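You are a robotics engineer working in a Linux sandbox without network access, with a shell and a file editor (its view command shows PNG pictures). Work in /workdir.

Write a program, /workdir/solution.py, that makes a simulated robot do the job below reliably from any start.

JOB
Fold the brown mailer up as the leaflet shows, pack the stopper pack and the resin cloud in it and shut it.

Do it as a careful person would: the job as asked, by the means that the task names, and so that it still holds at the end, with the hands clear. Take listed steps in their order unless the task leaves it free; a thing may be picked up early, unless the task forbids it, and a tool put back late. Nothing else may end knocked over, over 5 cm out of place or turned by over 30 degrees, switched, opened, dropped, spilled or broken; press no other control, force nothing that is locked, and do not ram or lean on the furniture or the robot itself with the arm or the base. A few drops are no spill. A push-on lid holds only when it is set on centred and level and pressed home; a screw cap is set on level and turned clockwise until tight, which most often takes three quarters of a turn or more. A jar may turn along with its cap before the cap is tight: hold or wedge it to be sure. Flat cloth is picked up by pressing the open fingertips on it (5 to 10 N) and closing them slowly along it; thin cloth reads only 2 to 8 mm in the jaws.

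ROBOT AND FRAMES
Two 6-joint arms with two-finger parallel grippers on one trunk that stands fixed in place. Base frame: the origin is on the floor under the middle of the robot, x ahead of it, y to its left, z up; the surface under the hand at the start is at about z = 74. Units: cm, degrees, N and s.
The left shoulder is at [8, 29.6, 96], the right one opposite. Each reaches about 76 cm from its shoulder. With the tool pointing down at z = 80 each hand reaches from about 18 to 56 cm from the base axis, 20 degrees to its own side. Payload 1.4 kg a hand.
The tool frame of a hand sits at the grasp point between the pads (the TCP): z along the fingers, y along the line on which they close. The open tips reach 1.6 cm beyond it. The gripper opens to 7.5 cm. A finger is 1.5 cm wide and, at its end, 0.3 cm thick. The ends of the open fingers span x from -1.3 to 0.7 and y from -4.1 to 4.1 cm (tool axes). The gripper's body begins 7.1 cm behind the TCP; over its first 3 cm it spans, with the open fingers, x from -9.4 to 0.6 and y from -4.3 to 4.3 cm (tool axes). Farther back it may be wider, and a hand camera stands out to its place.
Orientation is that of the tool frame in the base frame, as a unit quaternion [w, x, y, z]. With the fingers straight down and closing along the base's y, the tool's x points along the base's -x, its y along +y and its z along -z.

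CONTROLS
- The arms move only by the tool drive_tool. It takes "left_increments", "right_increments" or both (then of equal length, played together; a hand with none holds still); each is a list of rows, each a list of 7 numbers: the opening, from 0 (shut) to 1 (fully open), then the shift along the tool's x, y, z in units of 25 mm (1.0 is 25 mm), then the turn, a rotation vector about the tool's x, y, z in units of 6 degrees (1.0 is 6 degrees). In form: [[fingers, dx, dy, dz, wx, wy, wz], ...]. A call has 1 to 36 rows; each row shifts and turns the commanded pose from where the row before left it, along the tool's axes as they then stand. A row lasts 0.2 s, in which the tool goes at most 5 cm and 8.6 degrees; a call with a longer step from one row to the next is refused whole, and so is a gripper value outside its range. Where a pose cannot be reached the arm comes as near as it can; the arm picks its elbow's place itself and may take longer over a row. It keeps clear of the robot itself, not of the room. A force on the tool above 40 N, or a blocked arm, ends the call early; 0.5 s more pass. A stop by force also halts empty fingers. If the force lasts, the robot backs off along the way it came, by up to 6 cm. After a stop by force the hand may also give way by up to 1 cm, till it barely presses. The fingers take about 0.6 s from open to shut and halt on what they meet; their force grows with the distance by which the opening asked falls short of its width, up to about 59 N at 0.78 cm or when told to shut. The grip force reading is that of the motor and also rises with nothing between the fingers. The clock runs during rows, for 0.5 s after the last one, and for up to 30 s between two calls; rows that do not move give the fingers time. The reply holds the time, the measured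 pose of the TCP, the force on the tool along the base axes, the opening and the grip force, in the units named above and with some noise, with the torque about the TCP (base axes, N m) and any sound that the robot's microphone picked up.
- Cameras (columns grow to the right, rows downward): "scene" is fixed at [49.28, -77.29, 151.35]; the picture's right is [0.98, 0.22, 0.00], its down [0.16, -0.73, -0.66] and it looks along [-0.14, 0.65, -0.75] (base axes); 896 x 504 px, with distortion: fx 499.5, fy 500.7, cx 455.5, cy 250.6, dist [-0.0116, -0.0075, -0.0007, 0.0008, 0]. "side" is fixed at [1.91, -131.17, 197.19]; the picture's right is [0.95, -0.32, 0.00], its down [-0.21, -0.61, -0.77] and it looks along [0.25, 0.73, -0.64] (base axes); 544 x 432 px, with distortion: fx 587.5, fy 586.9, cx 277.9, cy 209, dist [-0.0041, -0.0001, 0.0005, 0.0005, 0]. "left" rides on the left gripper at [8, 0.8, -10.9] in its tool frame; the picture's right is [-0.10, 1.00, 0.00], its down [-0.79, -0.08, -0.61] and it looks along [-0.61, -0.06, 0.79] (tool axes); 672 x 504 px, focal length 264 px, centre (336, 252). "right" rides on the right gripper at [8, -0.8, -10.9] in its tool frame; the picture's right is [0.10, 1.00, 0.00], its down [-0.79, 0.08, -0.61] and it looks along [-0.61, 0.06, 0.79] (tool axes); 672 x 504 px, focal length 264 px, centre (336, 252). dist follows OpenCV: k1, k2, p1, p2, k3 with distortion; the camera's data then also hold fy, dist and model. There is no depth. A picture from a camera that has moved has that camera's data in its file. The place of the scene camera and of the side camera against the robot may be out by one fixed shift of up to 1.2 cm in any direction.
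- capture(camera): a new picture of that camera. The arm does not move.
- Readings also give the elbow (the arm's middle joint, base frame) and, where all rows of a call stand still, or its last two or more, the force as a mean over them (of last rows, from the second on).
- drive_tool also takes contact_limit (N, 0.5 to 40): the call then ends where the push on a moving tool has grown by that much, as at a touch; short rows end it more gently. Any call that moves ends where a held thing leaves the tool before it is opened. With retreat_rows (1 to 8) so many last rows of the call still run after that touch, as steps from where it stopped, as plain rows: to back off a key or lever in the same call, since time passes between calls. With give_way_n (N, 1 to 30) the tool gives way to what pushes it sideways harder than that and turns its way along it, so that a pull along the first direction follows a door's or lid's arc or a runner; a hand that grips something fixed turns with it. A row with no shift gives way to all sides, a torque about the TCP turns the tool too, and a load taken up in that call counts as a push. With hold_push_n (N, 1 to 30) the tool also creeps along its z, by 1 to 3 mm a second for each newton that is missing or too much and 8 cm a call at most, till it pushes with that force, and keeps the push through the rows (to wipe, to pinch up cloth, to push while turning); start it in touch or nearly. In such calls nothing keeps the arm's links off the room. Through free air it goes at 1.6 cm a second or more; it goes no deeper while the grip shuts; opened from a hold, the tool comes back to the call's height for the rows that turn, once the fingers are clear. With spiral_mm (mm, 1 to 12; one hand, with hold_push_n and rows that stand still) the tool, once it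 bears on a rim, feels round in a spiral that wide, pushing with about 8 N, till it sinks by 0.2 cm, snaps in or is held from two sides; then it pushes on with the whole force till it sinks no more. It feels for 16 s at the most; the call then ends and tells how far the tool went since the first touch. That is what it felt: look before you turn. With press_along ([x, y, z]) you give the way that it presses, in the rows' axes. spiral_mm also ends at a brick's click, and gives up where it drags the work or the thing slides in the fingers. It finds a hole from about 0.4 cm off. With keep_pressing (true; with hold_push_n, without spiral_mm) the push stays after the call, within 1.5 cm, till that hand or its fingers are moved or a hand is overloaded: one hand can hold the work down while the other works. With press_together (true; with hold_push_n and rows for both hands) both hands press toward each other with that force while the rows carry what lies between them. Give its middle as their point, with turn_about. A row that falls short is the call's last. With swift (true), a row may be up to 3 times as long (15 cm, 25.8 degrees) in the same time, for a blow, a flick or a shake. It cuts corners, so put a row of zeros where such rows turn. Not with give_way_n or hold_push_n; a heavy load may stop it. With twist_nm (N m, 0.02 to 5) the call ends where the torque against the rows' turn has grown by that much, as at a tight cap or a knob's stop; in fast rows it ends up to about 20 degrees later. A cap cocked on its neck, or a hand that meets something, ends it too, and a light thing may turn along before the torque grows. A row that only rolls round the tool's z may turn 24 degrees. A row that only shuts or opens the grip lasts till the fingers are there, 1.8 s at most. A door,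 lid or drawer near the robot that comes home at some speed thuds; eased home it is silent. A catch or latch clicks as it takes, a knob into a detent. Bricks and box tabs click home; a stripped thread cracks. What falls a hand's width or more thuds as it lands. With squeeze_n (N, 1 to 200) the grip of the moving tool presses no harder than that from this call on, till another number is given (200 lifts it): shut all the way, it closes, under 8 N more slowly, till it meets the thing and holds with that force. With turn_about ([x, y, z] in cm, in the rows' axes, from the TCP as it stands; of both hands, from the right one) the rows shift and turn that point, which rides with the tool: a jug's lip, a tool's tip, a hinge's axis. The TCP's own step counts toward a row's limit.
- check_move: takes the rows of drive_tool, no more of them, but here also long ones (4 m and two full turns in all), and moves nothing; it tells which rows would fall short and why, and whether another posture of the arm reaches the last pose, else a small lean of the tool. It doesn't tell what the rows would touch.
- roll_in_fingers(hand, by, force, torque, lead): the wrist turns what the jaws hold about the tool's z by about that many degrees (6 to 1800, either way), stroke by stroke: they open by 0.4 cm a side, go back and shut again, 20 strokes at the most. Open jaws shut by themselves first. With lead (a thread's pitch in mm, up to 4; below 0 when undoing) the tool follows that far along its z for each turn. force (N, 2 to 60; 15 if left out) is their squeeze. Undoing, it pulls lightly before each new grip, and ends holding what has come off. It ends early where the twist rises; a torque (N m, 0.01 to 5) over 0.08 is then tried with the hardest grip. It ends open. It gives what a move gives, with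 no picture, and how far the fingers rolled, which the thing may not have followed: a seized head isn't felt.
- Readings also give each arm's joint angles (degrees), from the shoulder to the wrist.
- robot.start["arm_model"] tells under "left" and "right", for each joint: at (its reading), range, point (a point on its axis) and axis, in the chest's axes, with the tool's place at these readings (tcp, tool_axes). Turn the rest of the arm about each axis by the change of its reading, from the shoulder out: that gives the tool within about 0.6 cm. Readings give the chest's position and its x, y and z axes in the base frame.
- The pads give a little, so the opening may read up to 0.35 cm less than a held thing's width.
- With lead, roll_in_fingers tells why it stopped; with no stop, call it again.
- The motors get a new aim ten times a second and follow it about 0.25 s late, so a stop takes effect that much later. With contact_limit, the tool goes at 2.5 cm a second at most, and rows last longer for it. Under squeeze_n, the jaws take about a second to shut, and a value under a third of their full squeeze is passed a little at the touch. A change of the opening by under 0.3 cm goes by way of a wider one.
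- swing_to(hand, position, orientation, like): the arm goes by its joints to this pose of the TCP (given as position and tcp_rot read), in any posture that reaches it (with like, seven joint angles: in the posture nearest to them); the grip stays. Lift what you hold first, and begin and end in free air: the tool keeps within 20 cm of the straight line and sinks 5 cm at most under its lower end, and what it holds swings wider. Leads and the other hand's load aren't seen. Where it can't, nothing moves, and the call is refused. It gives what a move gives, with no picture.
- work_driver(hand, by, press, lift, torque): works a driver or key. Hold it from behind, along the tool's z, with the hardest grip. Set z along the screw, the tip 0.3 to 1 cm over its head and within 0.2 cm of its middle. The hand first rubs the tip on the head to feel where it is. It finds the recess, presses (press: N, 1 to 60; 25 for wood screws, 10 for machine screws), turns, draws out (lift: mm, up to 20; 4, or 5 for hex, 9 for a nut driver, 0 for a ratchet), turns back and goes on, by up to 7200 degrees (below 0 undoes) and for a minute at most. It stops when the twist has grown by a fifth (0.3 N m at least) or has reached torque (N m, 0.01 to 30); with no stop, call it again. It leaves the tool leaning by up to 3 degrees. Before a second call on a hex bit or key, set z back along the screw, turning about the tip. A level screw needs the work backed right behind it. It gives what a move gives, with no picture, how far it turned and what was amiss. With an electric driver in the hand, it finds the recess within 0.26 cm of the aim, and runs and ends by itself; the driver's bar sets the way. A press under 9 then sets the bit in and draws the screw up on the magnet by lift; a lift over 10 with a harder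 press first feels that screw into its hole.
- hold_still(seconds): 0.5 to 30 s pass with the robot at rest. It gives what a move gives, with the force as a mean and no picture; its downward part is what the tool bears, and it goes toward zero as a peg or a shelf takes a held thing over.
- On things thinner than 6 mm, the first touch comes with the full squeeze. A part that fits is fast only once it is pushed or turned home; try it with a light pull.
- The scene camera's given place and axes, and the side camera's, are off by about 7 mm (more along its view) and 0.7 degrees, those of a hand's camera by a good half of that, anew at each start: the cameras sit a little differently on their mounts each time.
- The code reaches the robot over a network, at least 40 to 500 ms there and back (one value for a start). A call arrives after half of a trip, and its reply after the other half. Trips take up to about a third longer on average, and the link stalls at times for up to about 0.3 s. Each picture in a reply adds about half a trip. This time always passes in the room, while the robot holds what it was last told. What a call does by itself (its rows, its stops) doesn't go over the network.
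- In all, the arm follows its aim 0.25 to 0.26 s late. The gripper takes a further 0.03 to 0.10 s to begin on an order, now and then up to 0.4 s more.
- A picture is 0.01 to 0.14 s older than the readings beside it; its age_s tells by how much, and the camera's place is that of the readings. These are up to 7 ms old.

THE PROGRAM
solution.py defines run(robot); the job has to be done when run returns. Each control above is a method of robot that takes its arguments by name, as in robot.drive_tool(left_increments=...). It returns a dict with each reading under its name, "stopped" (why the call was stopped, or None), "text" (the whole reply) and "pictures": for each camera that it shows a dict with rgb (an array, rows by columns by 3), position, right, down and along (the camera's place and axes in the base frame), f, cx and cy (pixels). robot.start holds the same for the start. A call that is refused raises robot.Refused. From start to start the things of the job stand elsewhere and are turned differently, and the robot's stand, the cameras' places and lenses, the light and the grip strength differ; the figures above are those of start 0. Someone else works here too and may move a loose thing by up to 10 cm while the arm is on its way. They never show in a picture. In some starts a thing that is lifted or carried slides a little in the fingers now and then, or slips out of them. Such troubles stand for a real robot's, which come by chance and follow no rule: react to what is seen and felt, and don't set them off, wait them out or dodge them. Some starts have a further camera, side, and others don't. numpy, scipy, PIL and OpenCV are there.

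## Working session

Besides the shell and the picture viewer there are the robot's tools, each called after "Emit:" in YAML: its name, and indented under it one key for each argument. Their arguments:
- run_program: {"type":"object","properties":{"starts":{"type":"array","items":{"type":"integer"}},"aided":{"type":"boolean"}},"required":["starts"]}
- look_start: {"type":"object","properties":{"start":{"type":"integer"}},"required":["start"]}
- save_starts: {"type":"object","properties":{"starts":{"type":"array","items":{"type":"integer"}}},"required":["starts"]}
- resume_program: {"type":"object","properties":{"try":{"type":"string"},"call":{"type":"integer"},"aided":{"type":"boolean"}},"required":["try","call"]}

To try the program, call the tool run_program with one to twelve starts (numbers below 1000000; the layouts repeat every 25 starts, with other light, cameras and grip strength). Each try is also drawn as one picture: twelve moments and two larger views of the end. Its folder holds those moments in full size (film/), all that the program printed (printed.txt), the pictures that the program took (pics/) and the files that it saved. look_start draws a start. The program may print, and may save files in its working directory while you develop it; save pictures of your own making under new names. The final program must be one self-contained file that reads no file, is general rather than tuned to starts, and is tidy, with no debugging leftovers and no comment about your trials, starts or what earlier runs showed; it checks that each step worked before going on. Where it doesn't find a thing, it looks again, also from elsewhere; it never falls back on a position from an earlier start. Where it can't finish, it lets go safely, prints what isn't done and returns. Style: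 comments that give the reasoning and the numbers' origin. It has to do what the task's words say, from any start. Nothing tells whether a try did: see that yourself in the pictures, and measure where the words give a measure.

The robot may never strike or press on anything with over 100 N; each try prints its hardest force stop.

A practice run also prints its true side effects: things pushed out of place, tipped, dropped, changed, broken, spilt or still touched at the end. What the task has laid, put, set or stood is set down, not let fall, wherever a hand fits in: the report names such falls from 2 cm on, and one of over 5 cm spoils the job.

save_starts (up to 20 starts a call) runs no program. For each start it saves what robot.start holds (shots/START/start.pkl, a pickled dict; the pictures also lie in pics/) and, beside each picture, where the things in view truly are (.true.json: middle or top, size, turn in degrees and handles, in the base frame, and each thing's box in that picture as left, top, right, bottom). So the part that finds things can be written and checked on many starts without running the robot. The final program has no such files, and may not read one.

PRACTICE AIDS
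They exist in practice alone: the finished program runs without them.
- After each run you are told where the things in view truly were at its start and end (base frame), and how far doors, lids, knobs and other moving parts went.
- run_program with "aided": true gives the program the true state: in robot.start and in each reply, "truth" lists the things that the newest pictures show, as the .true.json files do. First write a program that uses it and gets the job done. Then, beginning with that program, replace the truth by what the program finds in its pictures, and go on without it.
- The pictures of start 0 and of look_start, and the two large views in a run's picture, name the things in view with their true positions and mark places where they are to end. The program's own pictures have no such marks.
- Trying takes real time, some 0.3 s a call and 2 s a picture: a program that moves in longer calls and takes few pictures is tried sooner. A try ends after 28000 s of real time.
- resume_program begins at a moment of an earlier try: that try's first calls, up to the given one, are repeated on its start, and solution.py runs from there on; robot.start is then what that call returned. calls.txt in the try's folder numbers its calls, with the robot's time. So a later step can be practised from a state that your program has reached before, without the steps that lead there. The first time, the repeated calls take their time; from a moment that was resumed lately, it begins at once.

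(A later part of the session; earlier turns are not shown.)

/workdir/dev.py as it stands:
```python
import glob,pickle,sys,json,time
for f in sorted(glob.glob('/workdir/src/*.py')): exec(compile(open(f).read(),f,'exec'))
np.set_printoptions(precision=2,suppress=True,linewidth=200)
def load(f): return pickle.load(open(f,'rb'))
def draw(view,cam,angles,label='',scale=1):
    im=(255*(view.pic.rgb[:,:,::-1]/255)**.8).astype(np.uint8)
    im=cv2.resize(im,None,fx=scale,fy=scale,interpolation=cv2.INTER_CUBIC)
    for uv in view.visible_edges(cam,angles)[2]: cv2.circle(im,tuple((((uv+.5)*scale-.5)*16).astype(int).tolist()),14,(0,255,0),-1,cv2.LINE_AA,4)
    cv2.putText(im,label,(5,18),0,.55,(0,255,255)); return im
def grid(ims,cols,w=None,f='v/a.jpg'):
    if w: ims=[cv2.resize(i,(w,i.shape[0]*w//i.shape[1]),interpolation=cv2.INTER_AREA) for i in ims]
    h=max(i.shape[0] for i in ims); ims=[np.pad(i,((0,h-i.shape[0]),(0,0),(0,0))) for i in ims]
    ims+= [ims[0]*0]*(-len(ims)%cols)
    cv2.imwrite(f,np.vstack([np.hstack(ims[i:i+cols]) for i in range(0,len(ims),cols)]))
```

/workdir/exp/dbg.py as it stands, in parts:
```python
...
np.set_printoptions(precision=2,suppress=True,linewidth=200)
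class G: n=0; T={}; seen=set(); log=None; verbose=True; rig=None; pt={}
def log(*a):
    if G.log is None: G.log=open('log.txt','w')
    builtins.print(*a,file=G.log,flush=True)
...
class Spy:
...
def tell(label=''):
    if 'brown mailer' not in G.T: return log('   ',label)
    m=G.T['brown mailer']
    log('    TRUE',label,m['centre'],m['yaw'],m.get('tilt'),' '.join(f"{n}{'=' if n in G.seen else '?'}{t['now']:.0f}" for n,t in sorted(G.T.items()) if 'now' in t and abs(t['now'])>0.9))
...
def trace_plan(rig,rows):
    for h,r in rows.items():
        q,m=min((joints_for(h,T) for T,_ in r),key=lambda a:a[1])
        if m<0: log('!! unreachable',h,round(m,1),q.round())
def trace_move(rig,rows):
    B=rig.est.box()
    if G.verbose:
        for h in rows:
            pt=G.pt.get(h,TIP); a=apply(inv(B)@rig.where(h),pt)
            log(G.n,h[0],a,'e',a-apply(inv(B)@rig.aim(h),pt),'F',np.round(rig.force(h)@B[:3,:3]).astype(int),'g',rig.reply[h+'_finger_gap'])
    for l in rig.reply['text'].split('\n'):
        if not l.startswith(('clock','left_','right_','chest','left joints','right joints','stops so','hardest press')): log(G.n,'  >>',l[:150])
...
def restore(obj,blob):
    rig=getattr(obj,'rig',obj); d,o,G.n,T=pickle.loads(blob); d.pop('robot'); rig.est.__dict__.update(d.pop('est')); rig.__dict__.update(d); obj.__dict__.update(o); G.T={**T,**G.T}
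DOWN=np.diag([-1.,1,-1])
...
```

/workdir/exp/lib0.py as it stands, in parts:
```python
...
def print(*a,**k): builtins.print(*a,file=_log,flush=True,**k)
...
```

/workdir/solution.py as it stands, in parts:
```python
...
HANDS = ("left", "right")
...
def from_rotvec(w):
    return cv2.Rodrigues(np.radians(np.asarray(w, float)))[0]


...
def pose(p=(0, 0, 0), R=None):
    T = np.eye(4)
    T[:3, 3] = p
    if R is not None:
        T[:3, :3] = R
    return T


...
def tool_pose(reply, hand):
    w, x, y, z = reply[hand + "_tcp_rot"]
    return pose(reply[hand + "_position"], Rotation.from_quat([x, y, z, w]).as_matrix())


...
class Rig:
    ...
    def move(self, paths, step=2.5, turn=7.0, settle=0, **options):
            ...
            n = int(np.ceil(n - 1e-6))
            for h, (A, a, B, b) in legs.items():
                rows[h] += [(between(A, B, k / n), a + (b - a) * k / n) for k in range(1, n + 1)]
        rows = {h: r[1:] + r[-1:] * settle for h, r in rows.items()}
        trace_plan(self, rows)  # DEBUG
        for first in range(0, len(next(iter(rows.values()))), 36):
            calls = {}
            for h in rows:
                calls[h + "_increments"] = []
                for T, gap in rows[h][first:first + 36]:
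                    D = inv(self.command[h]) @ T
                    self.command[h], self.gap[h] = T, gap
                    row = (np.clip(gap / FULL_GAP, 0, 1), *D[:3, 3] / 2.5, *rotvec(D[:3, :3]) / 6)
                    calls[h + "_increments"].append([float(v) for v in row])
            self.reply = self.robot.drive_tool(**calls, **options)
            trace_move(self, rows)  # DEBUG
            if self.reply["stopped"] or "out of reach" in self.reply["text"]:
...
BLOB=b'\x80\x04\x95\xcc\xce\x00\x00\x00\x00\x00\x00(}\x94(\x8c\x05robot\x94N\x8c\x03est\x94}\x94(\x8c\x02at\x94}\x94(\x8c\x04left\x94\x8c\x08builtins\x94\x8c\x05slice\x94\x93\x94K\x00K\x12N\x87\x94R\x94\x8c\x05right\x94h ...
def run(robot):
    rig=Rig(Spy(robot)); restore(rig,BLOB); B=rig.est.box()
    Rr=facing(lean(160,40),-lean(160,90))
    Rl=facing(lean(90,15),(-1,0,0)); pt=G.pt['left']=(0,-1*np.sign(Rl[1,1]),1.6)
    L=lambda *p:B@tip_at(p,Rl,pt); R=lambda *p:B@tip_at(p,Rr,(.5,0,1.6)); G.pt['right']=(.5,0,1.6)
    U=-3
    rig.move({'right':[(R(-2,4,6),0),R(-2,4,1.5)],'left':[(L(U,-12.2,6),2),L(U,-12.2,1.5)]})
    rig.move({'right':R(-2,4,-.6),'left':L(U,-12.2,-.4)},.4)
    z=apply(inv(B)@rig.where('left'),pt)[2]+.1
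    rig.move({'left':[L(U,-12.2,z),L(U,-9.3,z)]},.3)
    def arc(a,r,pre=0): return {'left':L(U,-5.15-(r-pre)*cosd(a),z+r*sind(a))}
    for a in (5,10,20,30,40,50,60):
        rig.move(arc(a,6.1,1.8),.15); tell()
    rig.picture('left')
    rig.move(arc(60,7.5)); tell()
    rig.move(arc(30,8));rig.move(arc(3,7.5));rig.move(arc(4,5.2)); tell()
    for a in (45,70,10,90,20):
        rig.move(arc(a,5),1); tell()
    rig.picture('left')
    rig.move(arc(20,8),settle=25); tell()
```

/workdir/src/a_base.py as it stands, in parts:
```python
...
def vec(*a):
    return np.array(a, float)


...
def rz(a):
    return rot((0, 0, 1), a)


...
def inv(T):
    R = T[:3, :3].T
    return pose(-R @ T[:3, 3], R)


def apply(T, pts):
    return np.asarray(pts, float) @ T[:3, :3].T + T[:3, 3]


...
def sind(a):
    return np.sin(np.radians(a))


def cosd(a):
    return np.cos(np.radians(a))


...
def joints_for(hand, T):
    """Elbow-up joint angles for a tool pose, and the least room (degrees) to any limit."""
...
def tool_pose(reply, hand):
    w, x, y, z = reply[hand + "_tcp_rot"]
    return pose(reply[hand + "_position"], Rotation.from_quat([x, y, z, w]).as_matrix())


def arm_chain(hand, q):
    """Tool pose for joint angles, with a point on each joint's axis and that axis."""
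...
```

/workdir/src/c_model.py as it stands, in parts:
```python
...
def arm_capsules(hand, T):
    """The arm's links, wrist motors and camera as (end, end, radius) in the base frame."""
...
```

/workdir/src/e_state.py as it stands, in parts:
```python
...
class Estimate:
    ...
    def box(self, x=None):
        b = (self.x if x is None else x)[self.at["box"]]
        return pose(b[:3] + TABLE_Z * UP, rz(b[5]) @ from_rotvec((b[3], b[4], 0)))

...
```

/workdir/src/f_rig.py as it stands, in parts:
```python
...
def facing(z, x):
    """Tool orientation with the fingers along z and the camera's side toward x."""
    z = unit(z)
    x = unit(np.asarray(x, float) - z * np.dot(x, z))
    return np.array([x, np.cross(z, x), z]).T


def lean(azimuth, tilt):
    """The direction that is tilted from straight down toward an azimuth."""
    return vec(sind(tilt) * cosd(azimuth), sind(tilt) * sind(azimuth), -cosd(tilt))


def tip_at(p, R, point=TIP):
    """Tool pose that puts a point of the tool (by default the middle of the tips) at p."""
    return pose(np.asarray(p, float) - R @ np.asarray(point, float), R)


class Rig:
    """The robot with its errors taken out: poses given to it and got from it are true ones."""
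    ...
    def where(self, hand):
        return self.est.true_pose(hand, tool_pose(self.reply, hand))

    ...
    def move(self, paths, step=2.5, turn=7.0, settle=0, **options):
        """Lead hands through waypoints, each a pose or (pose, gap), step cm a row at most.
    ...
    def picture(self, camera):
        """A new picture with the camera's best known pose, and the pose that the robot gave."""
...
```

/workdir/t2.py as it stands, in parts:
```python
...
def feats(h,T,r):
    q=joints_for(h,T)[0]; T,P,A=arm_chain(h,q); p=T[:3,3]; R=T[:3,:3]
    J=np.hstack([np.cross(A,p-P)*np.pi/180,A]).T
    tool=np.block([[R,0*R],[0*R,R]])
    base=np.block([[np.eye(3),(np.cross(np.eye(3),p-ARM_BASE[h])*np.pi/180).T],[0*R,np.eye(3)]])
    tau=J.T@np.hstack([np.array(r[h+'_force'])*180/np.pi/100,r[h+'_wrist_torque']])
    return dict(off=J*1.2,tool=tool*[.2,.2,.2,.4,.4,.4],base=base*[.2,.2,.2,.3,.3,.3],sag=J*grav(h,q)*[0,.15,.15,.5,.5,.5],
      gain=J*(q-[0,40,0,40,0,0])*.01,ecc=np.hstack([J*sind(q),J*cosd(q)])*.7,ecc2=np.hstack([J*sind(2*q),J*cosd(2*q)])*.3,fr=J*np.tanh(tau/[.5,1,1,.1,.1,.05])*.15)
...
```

View /workdir/v/a.jpg

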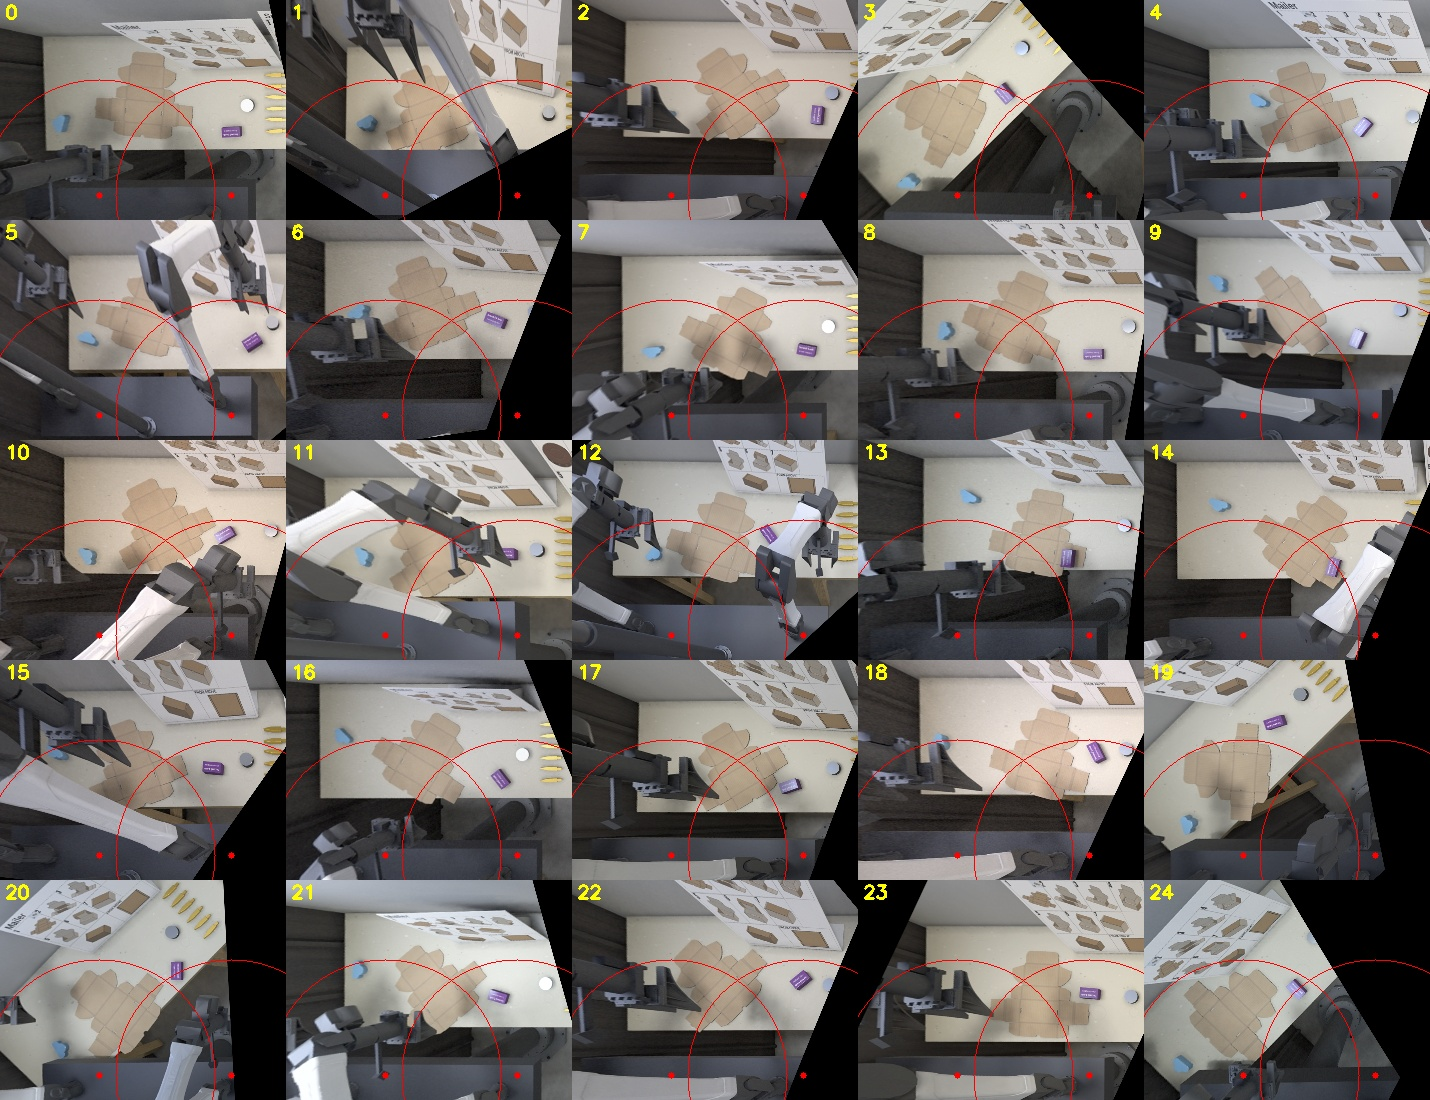

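```bash
cd /workdir && python3 - <<'E'
s=open('exp/dbg.py').read()
s=s.replace("def trace_move(rig,rows):\n    B=rig.est.box()\n","def trace_move(rig,rows):\n    B=rig.est.box()\n    with open('moves.pkl','ab') as f: pickle.dump((G.n,dict(rig.command),{k:v for k,v in rig.reply.items() if k not in('pictures','truth')}),f)\n")
open('exp/dbg.py','w').write(s)
E
cat > exp/e1.py <<'E'
def run(robot):
    rig=Rig(Spy(robot)); restore(rig,BLOB); B=rig.est.box()
    Rr=facing(lean(140,30),lean(140,90))
    Rl=facing(lean(60,15),(-1,0,0)); pt=G.pt['left']=(0,0,1.6)
    L=lambda *p:B@tip_at(p,Rl,pt); R=lambda *p:B@tip_at(p,Rr,(-.5,0,1.6)); G.pt['right']=(-.5,0,1.6)
    U=-3
    rig.move({'right':[(R(U,10,6),0),R(U,10,1.5)],'left':[(L(U,-12.4,6),0),L(U,-12.4,1.5)]})
    rig.move({'right':R(U,10,-.7),'left':L(U,-12.4,-.4)},.4)
    z=apply(inv(B)@rig.where('left'),pt)[2]+.08
    rig.move({'left':[L(U,-12.4,z),L(U,-11.3,z)]},.3)
    rig.move({'left':L(U,-9.6,z),'right':R(U,8.2,-.7)},.3); tell()
    def arc(a,r,pre=0): return {'left':L(U,-5.15-(r-pre)*cosd(a),z+r*sind(a))}
    for a in (5,10,20,30,40,50,60):
        rig.move(arc(a,6.4,2),.15); tell()
    rig.picture('left')
    rig.move(arc(60,8.5)); tell()
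    rig.move(arc(30,9),settle=25);tell()
E
./mk exp/e1.py runs/012_start4/ck_cal.pkl
```

```text
(no output)
```

Emit:
resume_program:
  try: "012_start4"
  call: 25
  aided: true

```text
start 4: the program ran to its end; ended at 78 s after 14 calls; force stops 0; side effects: none; picture: runs/014_start4/film.png
truly, at the start (base frame, cm): brown mailer middle [40.7, -0.4, 74.1], turned -73.0 degrees; stopper pack middle [37.9, -25.5, 75.0], turned -40.0 degrees; brown mailer inside top [41.1, -0.3, 74.3], turned -73.0 degrees; resin cloud middle [49.7, 21.4, 74.9], turned 58.0 degrees; brown mailer left front ear middle [29.7, 7.4, 74.1], turned to -0.0 degrees (shut 90.0, open 0.0); brown mailer left wall top middle [36.1, 14.3, 74.1], turned to -0.0 degrees (shut 90.0, open 0.0); brown mailer left inner wall middle [35.1, 17.6, 74.1], turned to -0.0 degrees (shut 90.0, open 0.0); brown mailer left outer wall middle [37.1, 11.0, 74.1], turned to -0.0 degrees (shut 90.0, open 0.0); brown mailer left back ear middle [45.3, 12.3, 74.1], turned to 0.0 degrees (shut 90.0, open 0.0); brown mailer front wall middle [32.8, -2.9, 74.1], turned to 0.0 degrees (shut 90.0, open 0.0); brown mailer right front ear middle [36.1, -13.1, 74.1], turned to -0.0 degrees (shut 90.0, open 0.0); brown mailer back wall middle [48.7, 2.0, 74.1], turned to -0.0 degrees (shut 90.0, open 0.0); brown mailer left lid wing middle [53.4, 14.0, 74.1], turned to 0.0 degrees (shut 90.0, open 0.0); brown mailer right outer wall middle [44.3, -11.9, 74.1], turned to -0.0 degrees (shut 90.0, open 0.0); brown mailer right wall top middle [45.3, -15.2, 74.1], turned to -0.0 degrees (shut 90.0, open 0.0); brown mailer lid middle [56.4, 4.5, 74.1], turned to -0.0 degrees (shut 90.0, open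 0.0)
truly, at the end (base frame, cm): brown mailer middle [40.7, -0.4, 74.1], turned -73.0 degrees; stopper pack middle [37.9, -25.5, 75.0], turned -40.0 degrees; brown mailer inside top [41.1, -0.3, 74.3], turned -73.0 degrees; resin cloud middle [49.7, 21.4, 74.9], turned 58.0 degrees; brown mailer back wall middle [48.7, 2.0, 74.1], turned to -0.0 degrees (shut 90.0, open 0.0); brown mailer right back ear middle [51.7, -8.3, 74.1], turned to 0.0 degrees (shut 90.0, open 0.0); brown mailer right outer wall middle [44.3, -11.9, 74.1], turned to -0.0 degrees (shut 90.0, open 0.0); brown mailer front wall middle [32.8, -2.9, 74.1], turned to 0.0 degrees (shut 90.0, open 0.0); brown mailer right wall top middle [45.3, -15.2, 74.1], turned to -0.0 degrees (shut 90.0, open 0.0); brown mailer lid middle [56.4, 4.5, 74.1], turned to -0.0 degrees (shut 90.0, open 0.0); brown mailer right front ear middle [36.1, -13.1, 74.1], turned to -0.0 degrees (shut 90.0, open 0.0); brown mailer left back ear middle [45.3, 12.3, 74.1], turned to 0.0 degrees (shut 90.0, open 0.0); brown mailer left outer wall middle [37.1, 11.0, 74.1], turned to -0.0 degrees (shut 90.0, open 0.0); brown mailer right lid wing middle [59.4, -5.1, 74.1], turned to 0.0 degrees (shut 90.0, open 0.0); brown mailer right inner wall middle [46.4, -18.5, 74.1], turned to -0.0 degrees (shut 90.0, open 0.0); brown mailer left front ear middle [29.7, 7.4, 74.1], turned to -0.0 degrees (shut 90.0, open 0.0)
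truly, parts that move: brown mailer left front ear turns from 90 (shut) to 0 (open) degrees: -0 at the start, -0 to -0 on the way, -0 at the end; brown mailer left wall top turns from 90 (shut) to 0 (open) degrees: -0 at the start, -0 to -0 on the way, -0 at the end; brown mailer left inner wall turns from 90 (shut) to 0 (open) degrees: -0 at the start, -0 to -0 on the way, -0 at the end; brown mailer left outer wall turns from 90 (shut) to 0 (open) degrees: -0 at the start, -0 to -0 on the way, -0 at the end; brown mailer left back ear turns from 90 (shut) to 0 (open) degrees: 0 at the start, 0 to 0 on the way, 0 at the end; brown mailer front wall turns from 90 (shut) to 0 (open) degrees: 0 at the start, 0 to 0 on the way, 0 at the end; brown mailer right front ear turns from 90 (shut) to 0 (open) degrees: -0 at the start, -0 to -0 on the way, -0 at the end; brown mailer back wall turns from 90 (shut) to 0 (open) degrees: -0 at the start, -0 to -0 on the way, -0 at the end
```

```bash
cd /workdir && cat $(./last)/log.txt | cut -c1-160
```

```text
!! unreachable right -32.1 [ 32.  51.   3.   9.  19. 150.]
26 r [2.72 2.84 9.12] e [ 5.72 -7.16  7.62] F [ 1 -6  0] g 1.2
26 l [ -7.48 -11.81   8.54] e [-4.48  0.59  7.04] F [-5 -1  0] g 1.17
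26   >> right hand out of reach, approached as far as the arm can: row 16 (row 16: joint 6 at its end (1 is at the shoulder); short by 2.2 cm and 6.0 degrees)
!! unreachable right -32.2 [ 32.  54.   3.   6.  19. 150.]
27 r [2.71 2.97 8.83] e [ 5.71 -7.03  9.53] F [ 0 -5  1] g 0.0
27 l [ -7.48 -11.83   8.39] e [-4.48  0.57  8.79] F [0 0 1] g 0.0
27   >> right hand out of reach, approached as far as the arm can: row 2 (row 2: joint 6 at its end (1 is at the shoulder); short by 0.5 cm and 1.0 degrees)
28 l [ -8.08 -10.45  17.17] e [-5.08  0.85  8.7 ] F [-1 -1 -1] g 0.0
!! unreachable right -32.7 [ 32.  51.   9.   3.  19. 151.]
29 l [ -8.02 -10.41  17.2 ] e [-5.02 -0.6   8.73] F [-5 -2 -1] g 0.0
29 r [2.68 3.14 8.57] e [ 4.99 -4.42  8.11] F [ 1 -4  2] g 0.0
29   >> right hand out of reach, approached as far as the arm can: row 2 (row 2: joint 6 at its end (1 is at the shoulder); short by 0.4 cm and 1.0 degrees)
    TRUE  [40.7, -0.4, 74.1] -73.0 0 
30 l [ -8.02 -10.1   17.68] e [-5.02 -0.57  8.66] F [-1  0 -2] g 0.0
    TRUE  [40.7, -0.4, 74.1] -73.0 0 
31 l [ -8.08 -10.03  18.26] e [-5.08 -0.55  8.68] F [ 2  1 -1] g 0.0
    TRUE  [40.7, -0.4, 74.1] -73.0 0 
32 l [-8.16 -9.77 19.33] e [-5.16 -0.49  8.68] F [ 0  0 -3] g 0.0
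    TRUE  [40.7, -0.4, 74.1] -73.0 0 
33 l [-8.27 -9.44 20.3 ] e [-5.27 -0.48  8.64] F [ 0 -1 -2] g 0.0
    TRUE  [40.7, -0.4, 74.1] -73.0 0 
34 l [-8.51 -8.86 21.14] e [-5.51 -0.34  8.56] F [ 1  0 -3] g 0.0
    TRUE  [40.7, -0.4, 74.1] -73.0 0 
35 l [-8.5  -8.29 22.16] e [-5.5  -0.31  8.79] F [-4 -2 -2] g 0.0
    TRUE  [40.7, -0.4, 74.1] -73.0 0 
36 l [-8.73 -7.73 22.65] e [-5.73 -0.38  8.64] F [-1 -2 -1] g 0.0
    TRUE  [40.7, -0.4, 74.1] -73.0 0 
38 l [-8.4  -9.83 24.41] e [-5.4  -0.43  8.58] F [ 0  1 -2] g 0.0
    TRUE  [40.7, -0.4, 74.1] -73.0 0 
39 l [ -7.9  -13.29  21.74] e [-4.9  -0.34  8.77] F [3 0 1] g 0.0
    TRUE  [40.7, -0.4, 74.1] -73.0 0 
```

```bash
cd /workdir && cat > dry <<'E'
#!/usr/bin/env python3
# kinematic dry run of solution.py: prints reach / clearance warnings only
import os,sys,pickle,numpy as np
os.chdir('/workdir/v'); ns={}; exec(compile(open('/workdir/solution.py').read(),'solution.py','exec'),ns); globals().update(ns)
class Fake:
    Refused=RuntimeError
    def __init__(s):
        d=pickle.loads(BLOB)[0]; s.T=dict(d['command']); s.g=dict(d['gap']); s.t=0; s.start=s.reply()
    def reply(s):
        r={'stopped':None,'text':'clock','clock':s.t}
        for h in HANDS:
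            x,y,z,w=Rotation.from_matrix(s.T[h][:3,:3]).as_quat()
            r.update({h+'_position':s.T[h][:3,3].copy(),h+'_tcp_rot':[w,x,y,z],h+'_force':[0,0,0],h+'_wrist_torque':[0,0,0],h+'_finger_gap':s.g[h],h+'_grip_force':0})
        return r
    def drive_tool(s,**k):
        for h in HANDS:
            for row in k.get(h+'_increments',[]):
                row=np.array(row); s.g[h]=row[0]*7.5; s.T[h]=s.T[h]@pose(row[1:4]*2.5,from_rotvec(row[4:]*6))
        s.t+=.5+.2*max(len(k.get(h+'_increments',[])) for h in HANDS)
        return s.reply()
Rig.look=lambda *a,**k:True; Rig.picture=lambda *a,**k:None
ns['log']=lambda *a: print(*a) if (str(a[0]).startswith('!!') or len(sys.argv)>1) else None
G.dry=True
f=Fake(); run(f); print('dry ok',round(f.t),'s',G.n,'calls')
E
chmod +x dry
python3 - <<'E'
s=open('exp/dbg.py').read()
s=s.replace("class G: n=0;","class G: dry=False; n=0;")
s=s.replace("""        if m<0: log('!! unreachable',h,round(m,1),q.round())
""","""        if m<0: log('!! unreachable',G.n+1,h,round(m,1),q.round())
    n=len(r); c=min(arm_clearance({h:rows[h][i][0] if h in rows else rig.command[h] for h in HANDS}) for i in sorted({*range(0,n,3),n-1}))
    if c<1.5: log('!! close',G.n+1,round(c,1))
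""")
open('exp/dbg.py','w').write(s)
s=open('src/c_model.py').read()
s+='''

def segment_gaps(A, B):
    """Least distances between two lists of capsules, as a table."""
    s = np.linspace(0, 1, 9)[:, None, None]
    a0, a1, ra = (np.array(c) for c in zip(*A))
    b0, b1, rb = (np.array(c) for c in zip(*B))
    p = (a0 + s * (a1 - a0))[:, :, None] - b0
    d = b1 - b0
    t = np.clip((p * d).sum(-1) / (d * d).sum(-1), 0, 1)
    return np.linalg.norm(p - t[..., None] * d, axis=-1).min(0) - ra[:, None] - rb


def arm_clearance(poses):
    """How near the two arms come to each other."""
    bodies = []
    for hand, T in poses.items():
        palm = [(*apply(T, [(x, -3, -6.5), (x, 3, -6.5)]), 2.0) for x in (-7.6, -4.4, -1.2)]
        fingers = [(*apply(T, [(0, 0, 1.0), (x, 0, -4.5)]), 0.7) for x in (0, -6.5)]
        bodies.append(arm_capsules(hand, T) + palm + fingers)
    return segment_gaps(*bodies).min()
'''
open('src/c_model.py','w').write(s)
s=open('exp/e1.py').read()
s=s.replace("Rr=facing(lean(140,30),lean(140,90))","Rr=facing(lean(130,30),-lean(130,90))").replace("(-.5,0,1.6)","(.5,0,1.6)")
open('exp/e1.py','w').write(s)
E
./mk exp/e1.py runs/012_start4/ck_cal.pkl; ./dry; grep -h ">>" runs/013_start4/log.txt | head -5
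```

```text
!! close 33 1.1
!! close 34 0.2
!! close 35 -0.6
!! close 36 -1.5
!! close 37 -1.3
!! close 38 1.1
dry ok 29 s 38 calls
39   >> stopped in row 2 (left hand): the force on the tool passed its limit at 43 N (the readings are from after the stop); the commanded pose is now the mea
41   >> left hand out of reach, approached as far as the arm can: row 3 (row 3: the arm would meet the other arm; short by 0.4 cm and 0.0 degrees)
42   >> left hand out of reach, approached as far as the arm can: row 1 (row 1: the arm would meet the other arm; short by 1.1 cm and 0.0 degrees)
44   >> left hand out of reach, approached as far as the arm can: row 2 (row 2: the arm would meet the other arm; short by 0.7 cm and 0.0 degrees)
```

```bash
cd /workdir && sed -i 's/R(U,10,/R(U,15,/g; s/R(U,8.2,/R(U,13.2,/; s/lean(130,30),-lean(130,90)/lean(150,35),-lean(150,90)/' exp/e1.py && ./mk exp/e1.py runs/012_start4/ck_cal.pkl; ./dry
```

```text
!! close 35 1.2
!! close 36 0.3
!! close 37 0.2
!! close 38 1.0
dry ok 29 s 38 calls
```

```bash
cd /workdir && cat > t.py <<'E'
from dev import *
B=pose((40.7,-.4,74),rz(-73))
Rr=facing(lean(150,35),-lean(150,90)); Rl=facing(lean(60,15),(-1,0,0))
P={'left':B@tip_at((-3,-7,5),Rl),'right':B@tip_at((-3,13,0),Rr)}
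for h in P:
    print(h,joints_for(h,P[h]))
    for a,b,r in arm_capsules(h,P[h]): print(a,b,r)
print(segment_gaps(*[arm_capsules(h,P[h]) for h in P]))
E
python3 t.py
```

```text
left (array([-54.11,  35.56,   9.38,  33.64,   9.8 ,  20.73]), np.float64(54.35632033030009))
[ 7.17 28.38 96.  ] [ 16.17  15.94 117.48] 4.0
[ 16.17  15.94 117.48] [ 17.84  13.64 122.18] 4.5
[ 17.84  13.64 122.18] [ 28.83  -1.54 104.42] 3.8
[ 28.83  -1.54 104.42] [33.13 -7.49 98.35] 3.8
[31.41 -5.11 97.76] [33.71 -8.28 98.55] 3.6
[31.61 -3.17 89.79] [29.59 -2.7  97.52] 3.3
[30.14 -0.23 92.13] [27.65  8.86 90.93] 0.8
[26.8   9.01 90.7 ] [28.29  9.47 91.07] 1.8
right (array([ 33.5 ,  67.41, -34.96,  30.62,  23.26, -37.86]), np.float64(19.87021339659951))
[  7.67 -28.9   96.  ] [ 27.99 -15.44 106.14] 4.0
[ 27.99 -15.44 106.14] [ 29.46 -14.47 111.35] 4.5
[ 29.46 -14.47 111.35] [47.92 -2.26 98.05] 3.8
[47.92 -2.26 98.05] [55.17  2.55 94.17] 3.8
[52.94  1.07 92.82] [55.92  3.04 94.63] 3.6
[51.7   3.86 85.21] [50.67 -0.61 91.76] 3.3
[50.8  -0.02 85.84] [49.05 -7.6  80.39] 0.8
[49.76 -8.1  80.16] [48.2  -7.74 80.16] 1.8
[[27.4  25.25 25.91 33.63 39.11 38.8  44.33 48.18]
 [26.23 23.29 23.99 33.12 38.61 38.3  44.25 48.28]
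 [ 6.23  5.69  3.82 12.54 19.49 18.16 24.22 26.06]
 [ 4.24  3.74  0.8   8.09 14.88 12.85 18.21 18.02]
 [ 4.29  3.79  0.51  8.05 14.95 12.91 18.32 18.02]
 [ 8.16  7.66  5.8  10.78 15.06 12.73 15.39 14.62]
 [15.99 15.49 12.12 14.25 18.45 16.43 20.   20.33]
 [23.14 22.64 17.8  18.3  20.7  19.22 22.38 24.88]]
```

```bash
cd /workdir && sed -i "s/Rl=facing(lean(60,15),(-1,0,0)); pt=G.pt\['left'\]=(0,0,1.6)/Rl=facing(lean(30,30),(-1,0,0)); pt=G.pt['left']=(.5,0,1.6)/" exp/e1.py && ./mk exp/e1.py runs/012_start4/ck_cal.pkl; ./dry
```

```text
dry ok 29 s 38 calls
```

Emit:
resume_program:
  try: "012_start4"
  call: 25
  aided: true

```text
start 4: the program ran to its end; ended at 75 s after 14 calls; force stops 0; side effects: mailer lid is still touched; picture: runs/015_start4/film.png
truly, at the start (base frame, cm): brown mailer middle [40.7, -0.4, 74.1], turned -73.0 degrees; stopper pack middle [37.9, -25.5, 75.0], turned -40.0 degrees; brown mailer inside top [41.1, -0.3, 74.3], turned -73.0 degrees; resin cloud middle [49.7, 21.4, 74.9], turned 58.0 degrees; brown mailer left front ear middle [29.7, 7.4, 74.1], turned to -0.0 degrees (shut 90.0, open 0.0); brown mailer left wall top middle [36.1, 14.3, 74.1], turned to -0.0 degrees (shut 90.0, open 0.0); brown mailer left inner wall middle [35.1, 17.6, 74.1], turned to -0.0 degrees (shut 90.0, open 0.0); brown mailer left outer wall middle [37.1, 11.0, 74.1], turned to -0.0 degrees (shut 90.0, open 0.0); brown mailer left back ear middle [45.3, 12.3, 74.1], turned to 0.0 degrees (shut 90.0, open 0.0); brown mailer front wall middle [32.8, -2.9, 74.1], turned to 0.0 degrees (shut 90.0, open 0.0); brown mailer right front ear middle [36.1, -13.1, 74.1], turned to -0.0 degrees (shut 90.0, open 0.0); brown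 mailer back wall middle [48.7, 2.0, 74.1], turned to -0.0 degrees (shut 90.0, open 0.0); brown mailer left lid wing middle [53.4, 14.0, 74.1], turned to 0.0 degrees (shut 90.0, open 0.0); brown mailer right outer wall middle [44.3, -11.9, 74.1], turned to -0.0 degrees (shut 90.0, open 0.0); brown mailer right wall top middle [45.3, -15.2, 74.1], turned to -0.0 degrees (shut 90.0, open 0.0); brown mailer lid middle [56.4, 4.5, 74.1], turned to -0.0 degrees (shut 90.0, open 0.0)
truly, at the end (base frame, cm): brown mailer middle [41.2, -0.2, 74.2], turned -73.0 degrees; stopper pack middle [37.9, -25.5, 75.0], turned -40.0 degrees; brown mailer inside top [41.5, 0.0, 74.3], turned -73.0 degrees; resin cloud middle [49.7, 21.4, 74.9], turned 58.0 degrees; brown mailer lid middle [56.9, 4.7, 74.1], turned to 0.0 degrees (shut 90.0, open 0.0); brown mailer back wall middle [49.1, 2.3, 74.1], turned to -0.0 degrees (shut 90.0, open 0.0); brown mailer left lid wing middle [53.9, 14.3, 74.2], turned to 0.1 degrees (shut 90.0, open 0.0); brown mailer front wall middle [33.3, -2.6, 74.2], turned to -0.0 degrees (shut 90.0, open 0.0); brown mailer left back ear middle [45.8, 12.5, 74.2], turned to 0.1 degrees (shut 90.0, open 0.0); brown mailer tuck flap middle [64.3, 7.0, 74.2], turned to 0.0 degrees (shut 90.0, open 0.0); brown mailer left front ear middle [30.2, 7.7, 74.2], turned to 0.0 degrees (shut 90.0, open 0.0); brown mailer right lid wing middle [59.8, -4.8, 74.2], turned to 0.2 degrees (shut 90.0, open 0.0); brown mailer right back ear middle [52.1, -8.0, 74.2], turned to 0.0 degrees (shut 90.0, open 0.0); brown mailer right front ear middle [36.6, -12.8, 74.2], turned to 0.0 degrees (shut 90.0, open 0.0); brown mailer left outer wall middle [37.6, 11.3, 74.2], turned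 to 0.0 degrees (shut 90.0, open 0.0); brown mailer left wall top middle [36.6, 14.6, 74.2], turned to -0.0 degrees (shut 90.0, open 0.0)
truly, parts that move: brown mailer left front ear turns from 90 (shut) to 0 (open) degrees: -0 at the start, -0 to -0 on the way, 0 at the end; brown mailer left wall top turns from 90 (shut) to 0 (open) degrees: -0 at the start, -0 to -0 on the way, -0 at the end; brown mailer left inner wall turns from 90 (shut) to 0 (open) degrees: -0 at the start, -0 to -0 on the way, -0 at the end; brown mailer left outer wall turns from 90 (shut) to 0 (open) degrees: -0 at the start, -0 to -0 on the way, 0 at the end; brown mailer left back ear turns from 90 (shut) to 0 (open) degrees: 0 at the start, 0 to 0.1 on the way, 0.1 at the end; brown mailer front wall turns from 90 (shut) to 0 (open) degrees: 0 at the start, 0 to 0 on the way, -0 at the end; brown mailer right front ear turns from 90 (shut) to 0 (open) degrees: -0 at the start, -0 to -0 on the way, 0 at the end; brown mailer back wall turns from 90 (shut) to 0 (open) degrees: -0 at the start, -0 to 0.1 on the way, -0 at the end
```

```bash
cd /workdir && cat $(./last)/log.txt | cut -c1-160
```

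```text
26 r [-2.95 14.99  1.75] e [ 0.05 -0.01  0.25] F [0 4 1] g 0.0
26 l [ -3.37 -12.44   1.63] e [-0.37 -0.04  0.13] F [1 0 2] g 0.0
27 r [-3.08 15.08 -0.  ] e [-0.08  0.08  0.7 ] F [-1  6  8] g 0.0
27 l [ -3.23 -12.33  -0.06] e [-0.23  0.07  0.34] F [-3 -2 12] g 0.0
28 l [ -3.26 -11.98   0.  ] e [-0.26 -0.68 -0.01] F [-3 -6  7] g 0.0
29 l [ -3.34 -11.84  -0.14] e [-0.34 -2.24 -0.15] F [ -8 -12  21] g 0.0
29 r [-3.14 14.66  0.14] e [-0.14  1.46  0.84] F [-2 10  2] g 0.0
    TRUE  [40.5, -0.4, 74.2] -72.0 0 
30 l [ -3.41 -10.85   0.14] e [-0.41 -1.32 -0.44] F [-4 -5  1] g 0.0
    TRUE  [41.1, -0.2, 74.2] -73.0 0 
31 l [-3.27 -9.75  0.84] e [-0.27 -0.26 -0.29] F [ 2  1 -4] g 0.0
    TRUE  [41.2, -0.1, 74.2] -73.0 0 
32 l [-3.13 -9.41  2.03] e [-0.13 -0.13 -0.18] F [ 1  0 -2] g 0.0
    TRUE  [41.2, -0.1, 74.2] -73.0 0 
33 l [-3.05 -9.06  2.96] e [-0.05 -0.1  -0.26] F [ 0  0 -2] g 0.0
    TRUE  [41.2, -0.1, 74.2] -73.0 0 
34 l [-3.06 -8.58  3.83] e [-0.06 -0.06 -0.3 ] F [ 1  0 -3] g 0.0
    TRUE  [41.2, -0.1, 74.2] -73.0 0 
35 l [-3.07 -7.95  4.67] e [-0.07  0.03 -0.25] F [ 0 -1 -3] g 0.0
    TRUE  [41.2, -0.1, 74.2] -73.0 0 
36 l [-3.19 -7.26  5.33] e [-0.19  0.09 -0.23] F [ 2  0 -3] g 0.0
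    TRUE  [41.2, -0.1, 74.2] -73.0 0 
38 l [-3.16 -9.24  7.16] e [-0.16  0.16 -0.22] F [ 0  1 -3] g 0.0
    TRUE  [41.2, -0.1, 74.2] -73.0 0 
39 l [ -3.31 -12.95   4.36] e [-0.31 -0.   -0.15] F [0 0 2] g 0.0
    TRUE  [41.2, -0.2, 74.2] -73.0 0 
```

```bash
cd /workdir && cat >> dev.py <<'E'
def moves(run):
    out=[]
    with open(run+'/moves.pkl','rb') as f:
        while True:
            try: out.append(pickle.load(f))
            except EOFError: return out
E
cat > t.py <<'E'
from dev import *
D=[];Tq=[]
for n,cmd,r in moves('runs/015_start4'):
    for h in HANDS:
        T=tool_pose(r,h); q=joints_for(h,T)[0]; dq=q-joints_for(h,cmd[h])[0]
        _,P,A=arm_chain(h,q)
        tau=np.cross(A,(T[:3,3]-P)/100)@r[h+'_force']+A@r[h+'_wrist_torque']
        if n in (27,29,30): print(n,h,dq,tau)
        D.append(np.radians(dq));Tq.append(tau)
D=np.array(D);Tq=np.array(Tq)
k=(D*Tq).sum(0)/(D*D).sum(0); print(k,(Tq-k*D).std(0),Tq.std(0))
print(np.abs(Tq[12::2]).max(0), np.degrees(np.abs(D[12::2]).max(0)))
E
python3 t.py
```

```text
27 left [ 0.11 -0.72 -0.13  1.35  0.16  0.01] [-0.2  -3.27 -0.88  0.14  0.28  0.01]
27 right [ 0.01 -0.49 -0.54  0.82  0.02  0.4 ] [-0.78 -6.   -4.37 -1.99 -0.   -0.19]
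29 left [-0.65 -0.92  0.3   2.66 -4.51 -2.57] [-3.42 -5.3  -0.01  1.12 -1.19 -0.49]
29 right [-0.14 -0.5   0.2  -3.17 -0.39 -0.14] [-0.94 -2.94 -3.63 -2.39 -0.37 -0.26]
30 left [-0.04 -0.11  0.23  1.59 -3.22 -1.33] [-1.21  0.78  1.95  1.11 -0.68 -0.3 ]
30 right [-0.14 -0.48  0.19 -3.27 -0.35 -0.27] [-0.87 -2.38 -2.83 -1.86 -0.25 -0.23]
[214.17 260.9  -68.39  22.22  14.3   11.08] [0.5  1.19 1.68 0.67 0.15 0.08] [0.73 2.06 1.6  0.93 0.27 0.11]
[0.38 1.1  0.86 0.27 0.27 0.11] [0.39 0.55 0.42 0.23 0.54 0.79]
```

```bash
cd /workdir && cat > exp/e2.py <<'E'
def run(robot):
    rig=Rig(Spy(robot)); restore(rig,BLOB); B=rig.est.box(); G.verbose=False
    rng=np.random.default_rng(0)
    for tl,tr in ((0,5),(25,20),(45,55)):
        Rs={'left':facing(lean(10,tl),(-1,0,0)),'right':facing(lean(130,tr),-lean(130,90)) if tr<50 else facing(lean(130,tr),lean(40,90))}
        if tl>40: Rs['left']=facing(lean(10,tl),(0,1,0))
        P={'left':vec(-14,0,0),'right':vec(14,0,0)}
        def at(d): return {h:B@tip_at(P[h]+d,Rs[h],(.5,0,1.6)) for h in HANDS}
        rig.move({h:(T,0) for h,T in at((0,0,3)).items()}); rig.move(at((0,0,1)))
        rig.move(at((0,0,0)),.3); rig.move(at((0,0,-.4)),.3)
        for d in ((0,0,-.4),(.8,0,-.4),(0,0,-.4),(-.8,0,-.5),(0,0,-.4),(0,.8,-.4),(0,0,-.4),(0,-.8,-.5),(0,0,-.4),(0,0,-.1),(0,0,-.7),(0,0,-.7),(0,0,0),(0,0,3)):
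            rig.move(at(d),.3,settle=2)
E
./mk exp/e2.py runs/012_start4/ck_cal.pkl; ./dry
```

```text
!! unreachable 62 left -10.9 [-21.  23.  69. -39. -28. 129.]
!! unreachable 63 left -10.9 [-21.  31.  69. -46. -28. 129.]
!! unreachable 64 left -10.9 [-21.  32.  69. -47. -28. 129.]
!! unreachable 65 left -10.9 [-21.  35.  68. -50. -28. 129.]
!! unreachable 66 left -10.9 [-21.  36.  68. -50. -28. 129.]
!! unreachable 67 left -10.4 [-21.  36.  68. -50. -27. 128.]
!! unreachable 67 right -0.8 [  11.   45.   56.  -57.   38. -119.]
!! unreachable 68 left -10.9 [-21.  36.  68. -50. -28. 129.]
!! unreachable 68 right -0.3 [  12.   45.   56.  -58.   38. -118.]
!! unreachable 69 left -12.4 [-19.  36.  69. -51. -29. 130.]
!! unreachable 70 left -11.9 [-20.  36.  69. -51. -28. 130.]
!! unreachable 71 left -12.0 [-20.  36.  67. -48. -28. 130.]
!! unreachable 72 left -11.7 [-20.  36.  67. -49. -28. 130.]
!! unreachable 73 left -10.5 [-21.  36.  69. -51. -27. 128.]
!! unreachable 74 left -10.9 [-21.  36.  68. -50. -28. 129.]
!! unreachable 75 left -10.9 [-21.  35.  69. -49. -28. 129.]
!! unreachable 76 left -10.9 [-21.  36.  68. -50. -28. 129.]
!! unreachable 77 left -10.9 [-21.  37.  68. -51. -28. 129.]
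!! unreachable 78 left -10.9 [-21.  35.  69. -49. -28. 129.]
!! unreachable 79 left -10.9 [-21.  23.  69. -39. -28. 129.]
dry ok 81 s 79 calls
```

```bash
cd /workdir && sed -i "s/facing(lean(10,tl),(0,1,0))/facing(lean(10,tl),(-1,0,0))/; s/facing(lean(130,tr),lean(40,90))/facing(lean(130,tr),lean(20,90))/" exp/e2.py && ./mk exp/e2.py runs/012_start4/ck_cal.pkl; ./dry; python3 -c "
from dev import *
print(joints_for('left',pose((35,20,80),DOWN)), apply(pose((35,20,80),DOWN),(8,0,-11)))"
```

```text
dry ok 81 s 79 callsTraceback (most recent call last):
  File "<string>", line 3, in <module>
    print(joints_for('left',pose((35,20,80),DOWN)), apply(pose((35,20,80),DOWN),(8,0,-11)))
                                            ^^^^
NameError: name 'DOWN' is not defined
```

Emit:
resume_program:
  try: "012_start4"
  call: 25

```text
start 4: the program ran to its end; ended at 137 s after 54 calls; force stops 0; side effects: none; picture: runs/016_start4/film.png
truly, at the start (base frame, cm): brown mailer middle [40.7, -0.4, 74.1], turned -73.0 degrees; stopper pack middle [37.9, -25.5, 75.0], turned -40.0 degrees; brown mailer inside top [41.1, -0.3, 74.3], turned -73.0 degrees; resin cloud middle [49.7, 21.4, 74.9], turned 58.0 degrees; brown mailer left front ear middle [29.7, 7.4, 74.1], turned to -0.0 degrees (shut 90.0, open 0.0); brown mailer left wall top middle [36.1, 14.3, 74.1], turned to -0.0 degrees (shut 90.0, open 0.0); brown mailer left inner wall middle [35.1, 17.6, 74.1], turned to -0.0 degrees (shut 90.0, open 0.0); brown mailer left outer wall middle [37.1, 11.0, 74.1], turned to -0.0 degrees (shut 90.0, open 0.0); brown mailer left back ear middle [45.3, 12.3, 74.1], turned to 0.0 degrees (shut 90.0, open 0.0); brown mailer front wall middle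 [32.8, -2.9, 74.1], turned to 0.0 degrees (shut 90.0, open 0.0); brown mailer right front ear middle [36.1, -13.1, 74.1], turned to -0.0 degrees (shut 90.0, open 0.0); brown mailer back wall middle [48.7, 2.0, 74.1], turned to -0.0 degrees (shut 90.0, open 0.0); brown mailer left lid wing middle [53.4, 14.0, 74.1], turned to 0.0 degrees (shut 90.0, open 0.0); brown mailer right outer wall middle [44.3, -11.9, 74.1], turned to -0.0 degrees (shut 90.0, open 0.0); brown mailer right wall top middle [45.3, -15.2, 74.1], turned to -0.0 degrees (shut 90.0, open 0.0); brown mailer lid middle [56.4, 4.5, 74.1], turned to -0.0 degrees (shut 90.0, open 0.0)
truly, at the end (base frame, cm): brown mailer middle [41.1, -0.8, 74.1], turned -73.0 degrees; stopper pack middle [37.9, -25.5, 75.0], turned -40.0 degrees; brown mailer inside top [41.4, -0.7, 74.3], turned -73.0 degrees; resin cloud middle [49.7, 21.4, 74.9], turned 58.0 degrees; brown mailer right wall top middle [45.6, -15.6, 74.2], turned to 0.5 degrees (shut 90.0, open 0.0); brown mailer right outer wall middle [44.6, -12.3, 74.1], turned to -0.0 degrees (shut 90.0, open 0.0); brown mailer left wall top middle [36.5, 14.0, 74.2], turned to 1.2 degrees (shut 90.0, open 0.0); brown mailer left outer wall middle [37.5, 10.7, 74.1], turned to -0.0 degrees (shut 90.0, open 0.0); brown mailer left inner wall middle [35.5, 17.3, 74.2], turned to -0.0 degrees (shut 90.0, open 0.0); brown mailer right inner wall middle [46.6, -18.9, 74.2], turned to -0.0 degrees (shut 90.0, open 0.0); brown mailer right front ear middle [36.4, -13.5, 74.2], turned to -0.0 degrees (shut 90.0, open 0.0); brown mailer left front ear middle [30.1, 7.1, 74.2], turned to 0.0 degrees (shut 90.0, open 0.0); brown mailer right back ear middle [52.0, -8.7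, 74.2], turned to 0.0 degrees (shut 90.0, open 0.0); brown mailer left back ear middle [45.7, 11.9, 74.2], turned to 0.0 degrees (shut 90.0, open 0.0); brown mailer front wall middle [33.2, -3.2, 74.2], turned to 0.0 degrees (shut 90.0, open 0.0); brown mailer back wall middle [49.0, 1.6, 74.2], turned to 0.0 degrees (shut 90.0, open 0.0)
truly, parts that move: brown mailer left front ear turns from 90 (shut) to 0 (open) degrees: -0 at the start, -0 to -0 on the way, 0 at the end; brown mailer left wall top turns from 90 (shut) to 0 (open) degrees: -0 at the start, -0 to 1.2 on the way, 1.2 at the end; brown mailer left inner wall turns from 90 (shut) to 0 (open) degrees: -0 at the start, -0 to -0 on the way, -0 at the end; brown mailer left outer wall turns from 90 (shut) to 0 (open) degrees: -0 at the start, -0.1 to -0 on the way, -0 at the end; brown mailer left back ear turns from 90 (shut) to 0 (open) degrees: 0 at the start, 0 to 0 on the way, 0 at the end; brown mailer front wall turns from 90 (shut) to 0 (open) degrees: 0 at the start, 0 to 0 on the way, 0 at the end; brown mailer right front ear turns from 90 (shut) to 0 (open) degrees: -0 at the start, -0 to -0 on the way, -0 at the end; brown mailer back wall turns from 90 (shut) to 0 (open) degrees: -0 at the start, -0 to -0 on the way, 0 at the end
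```

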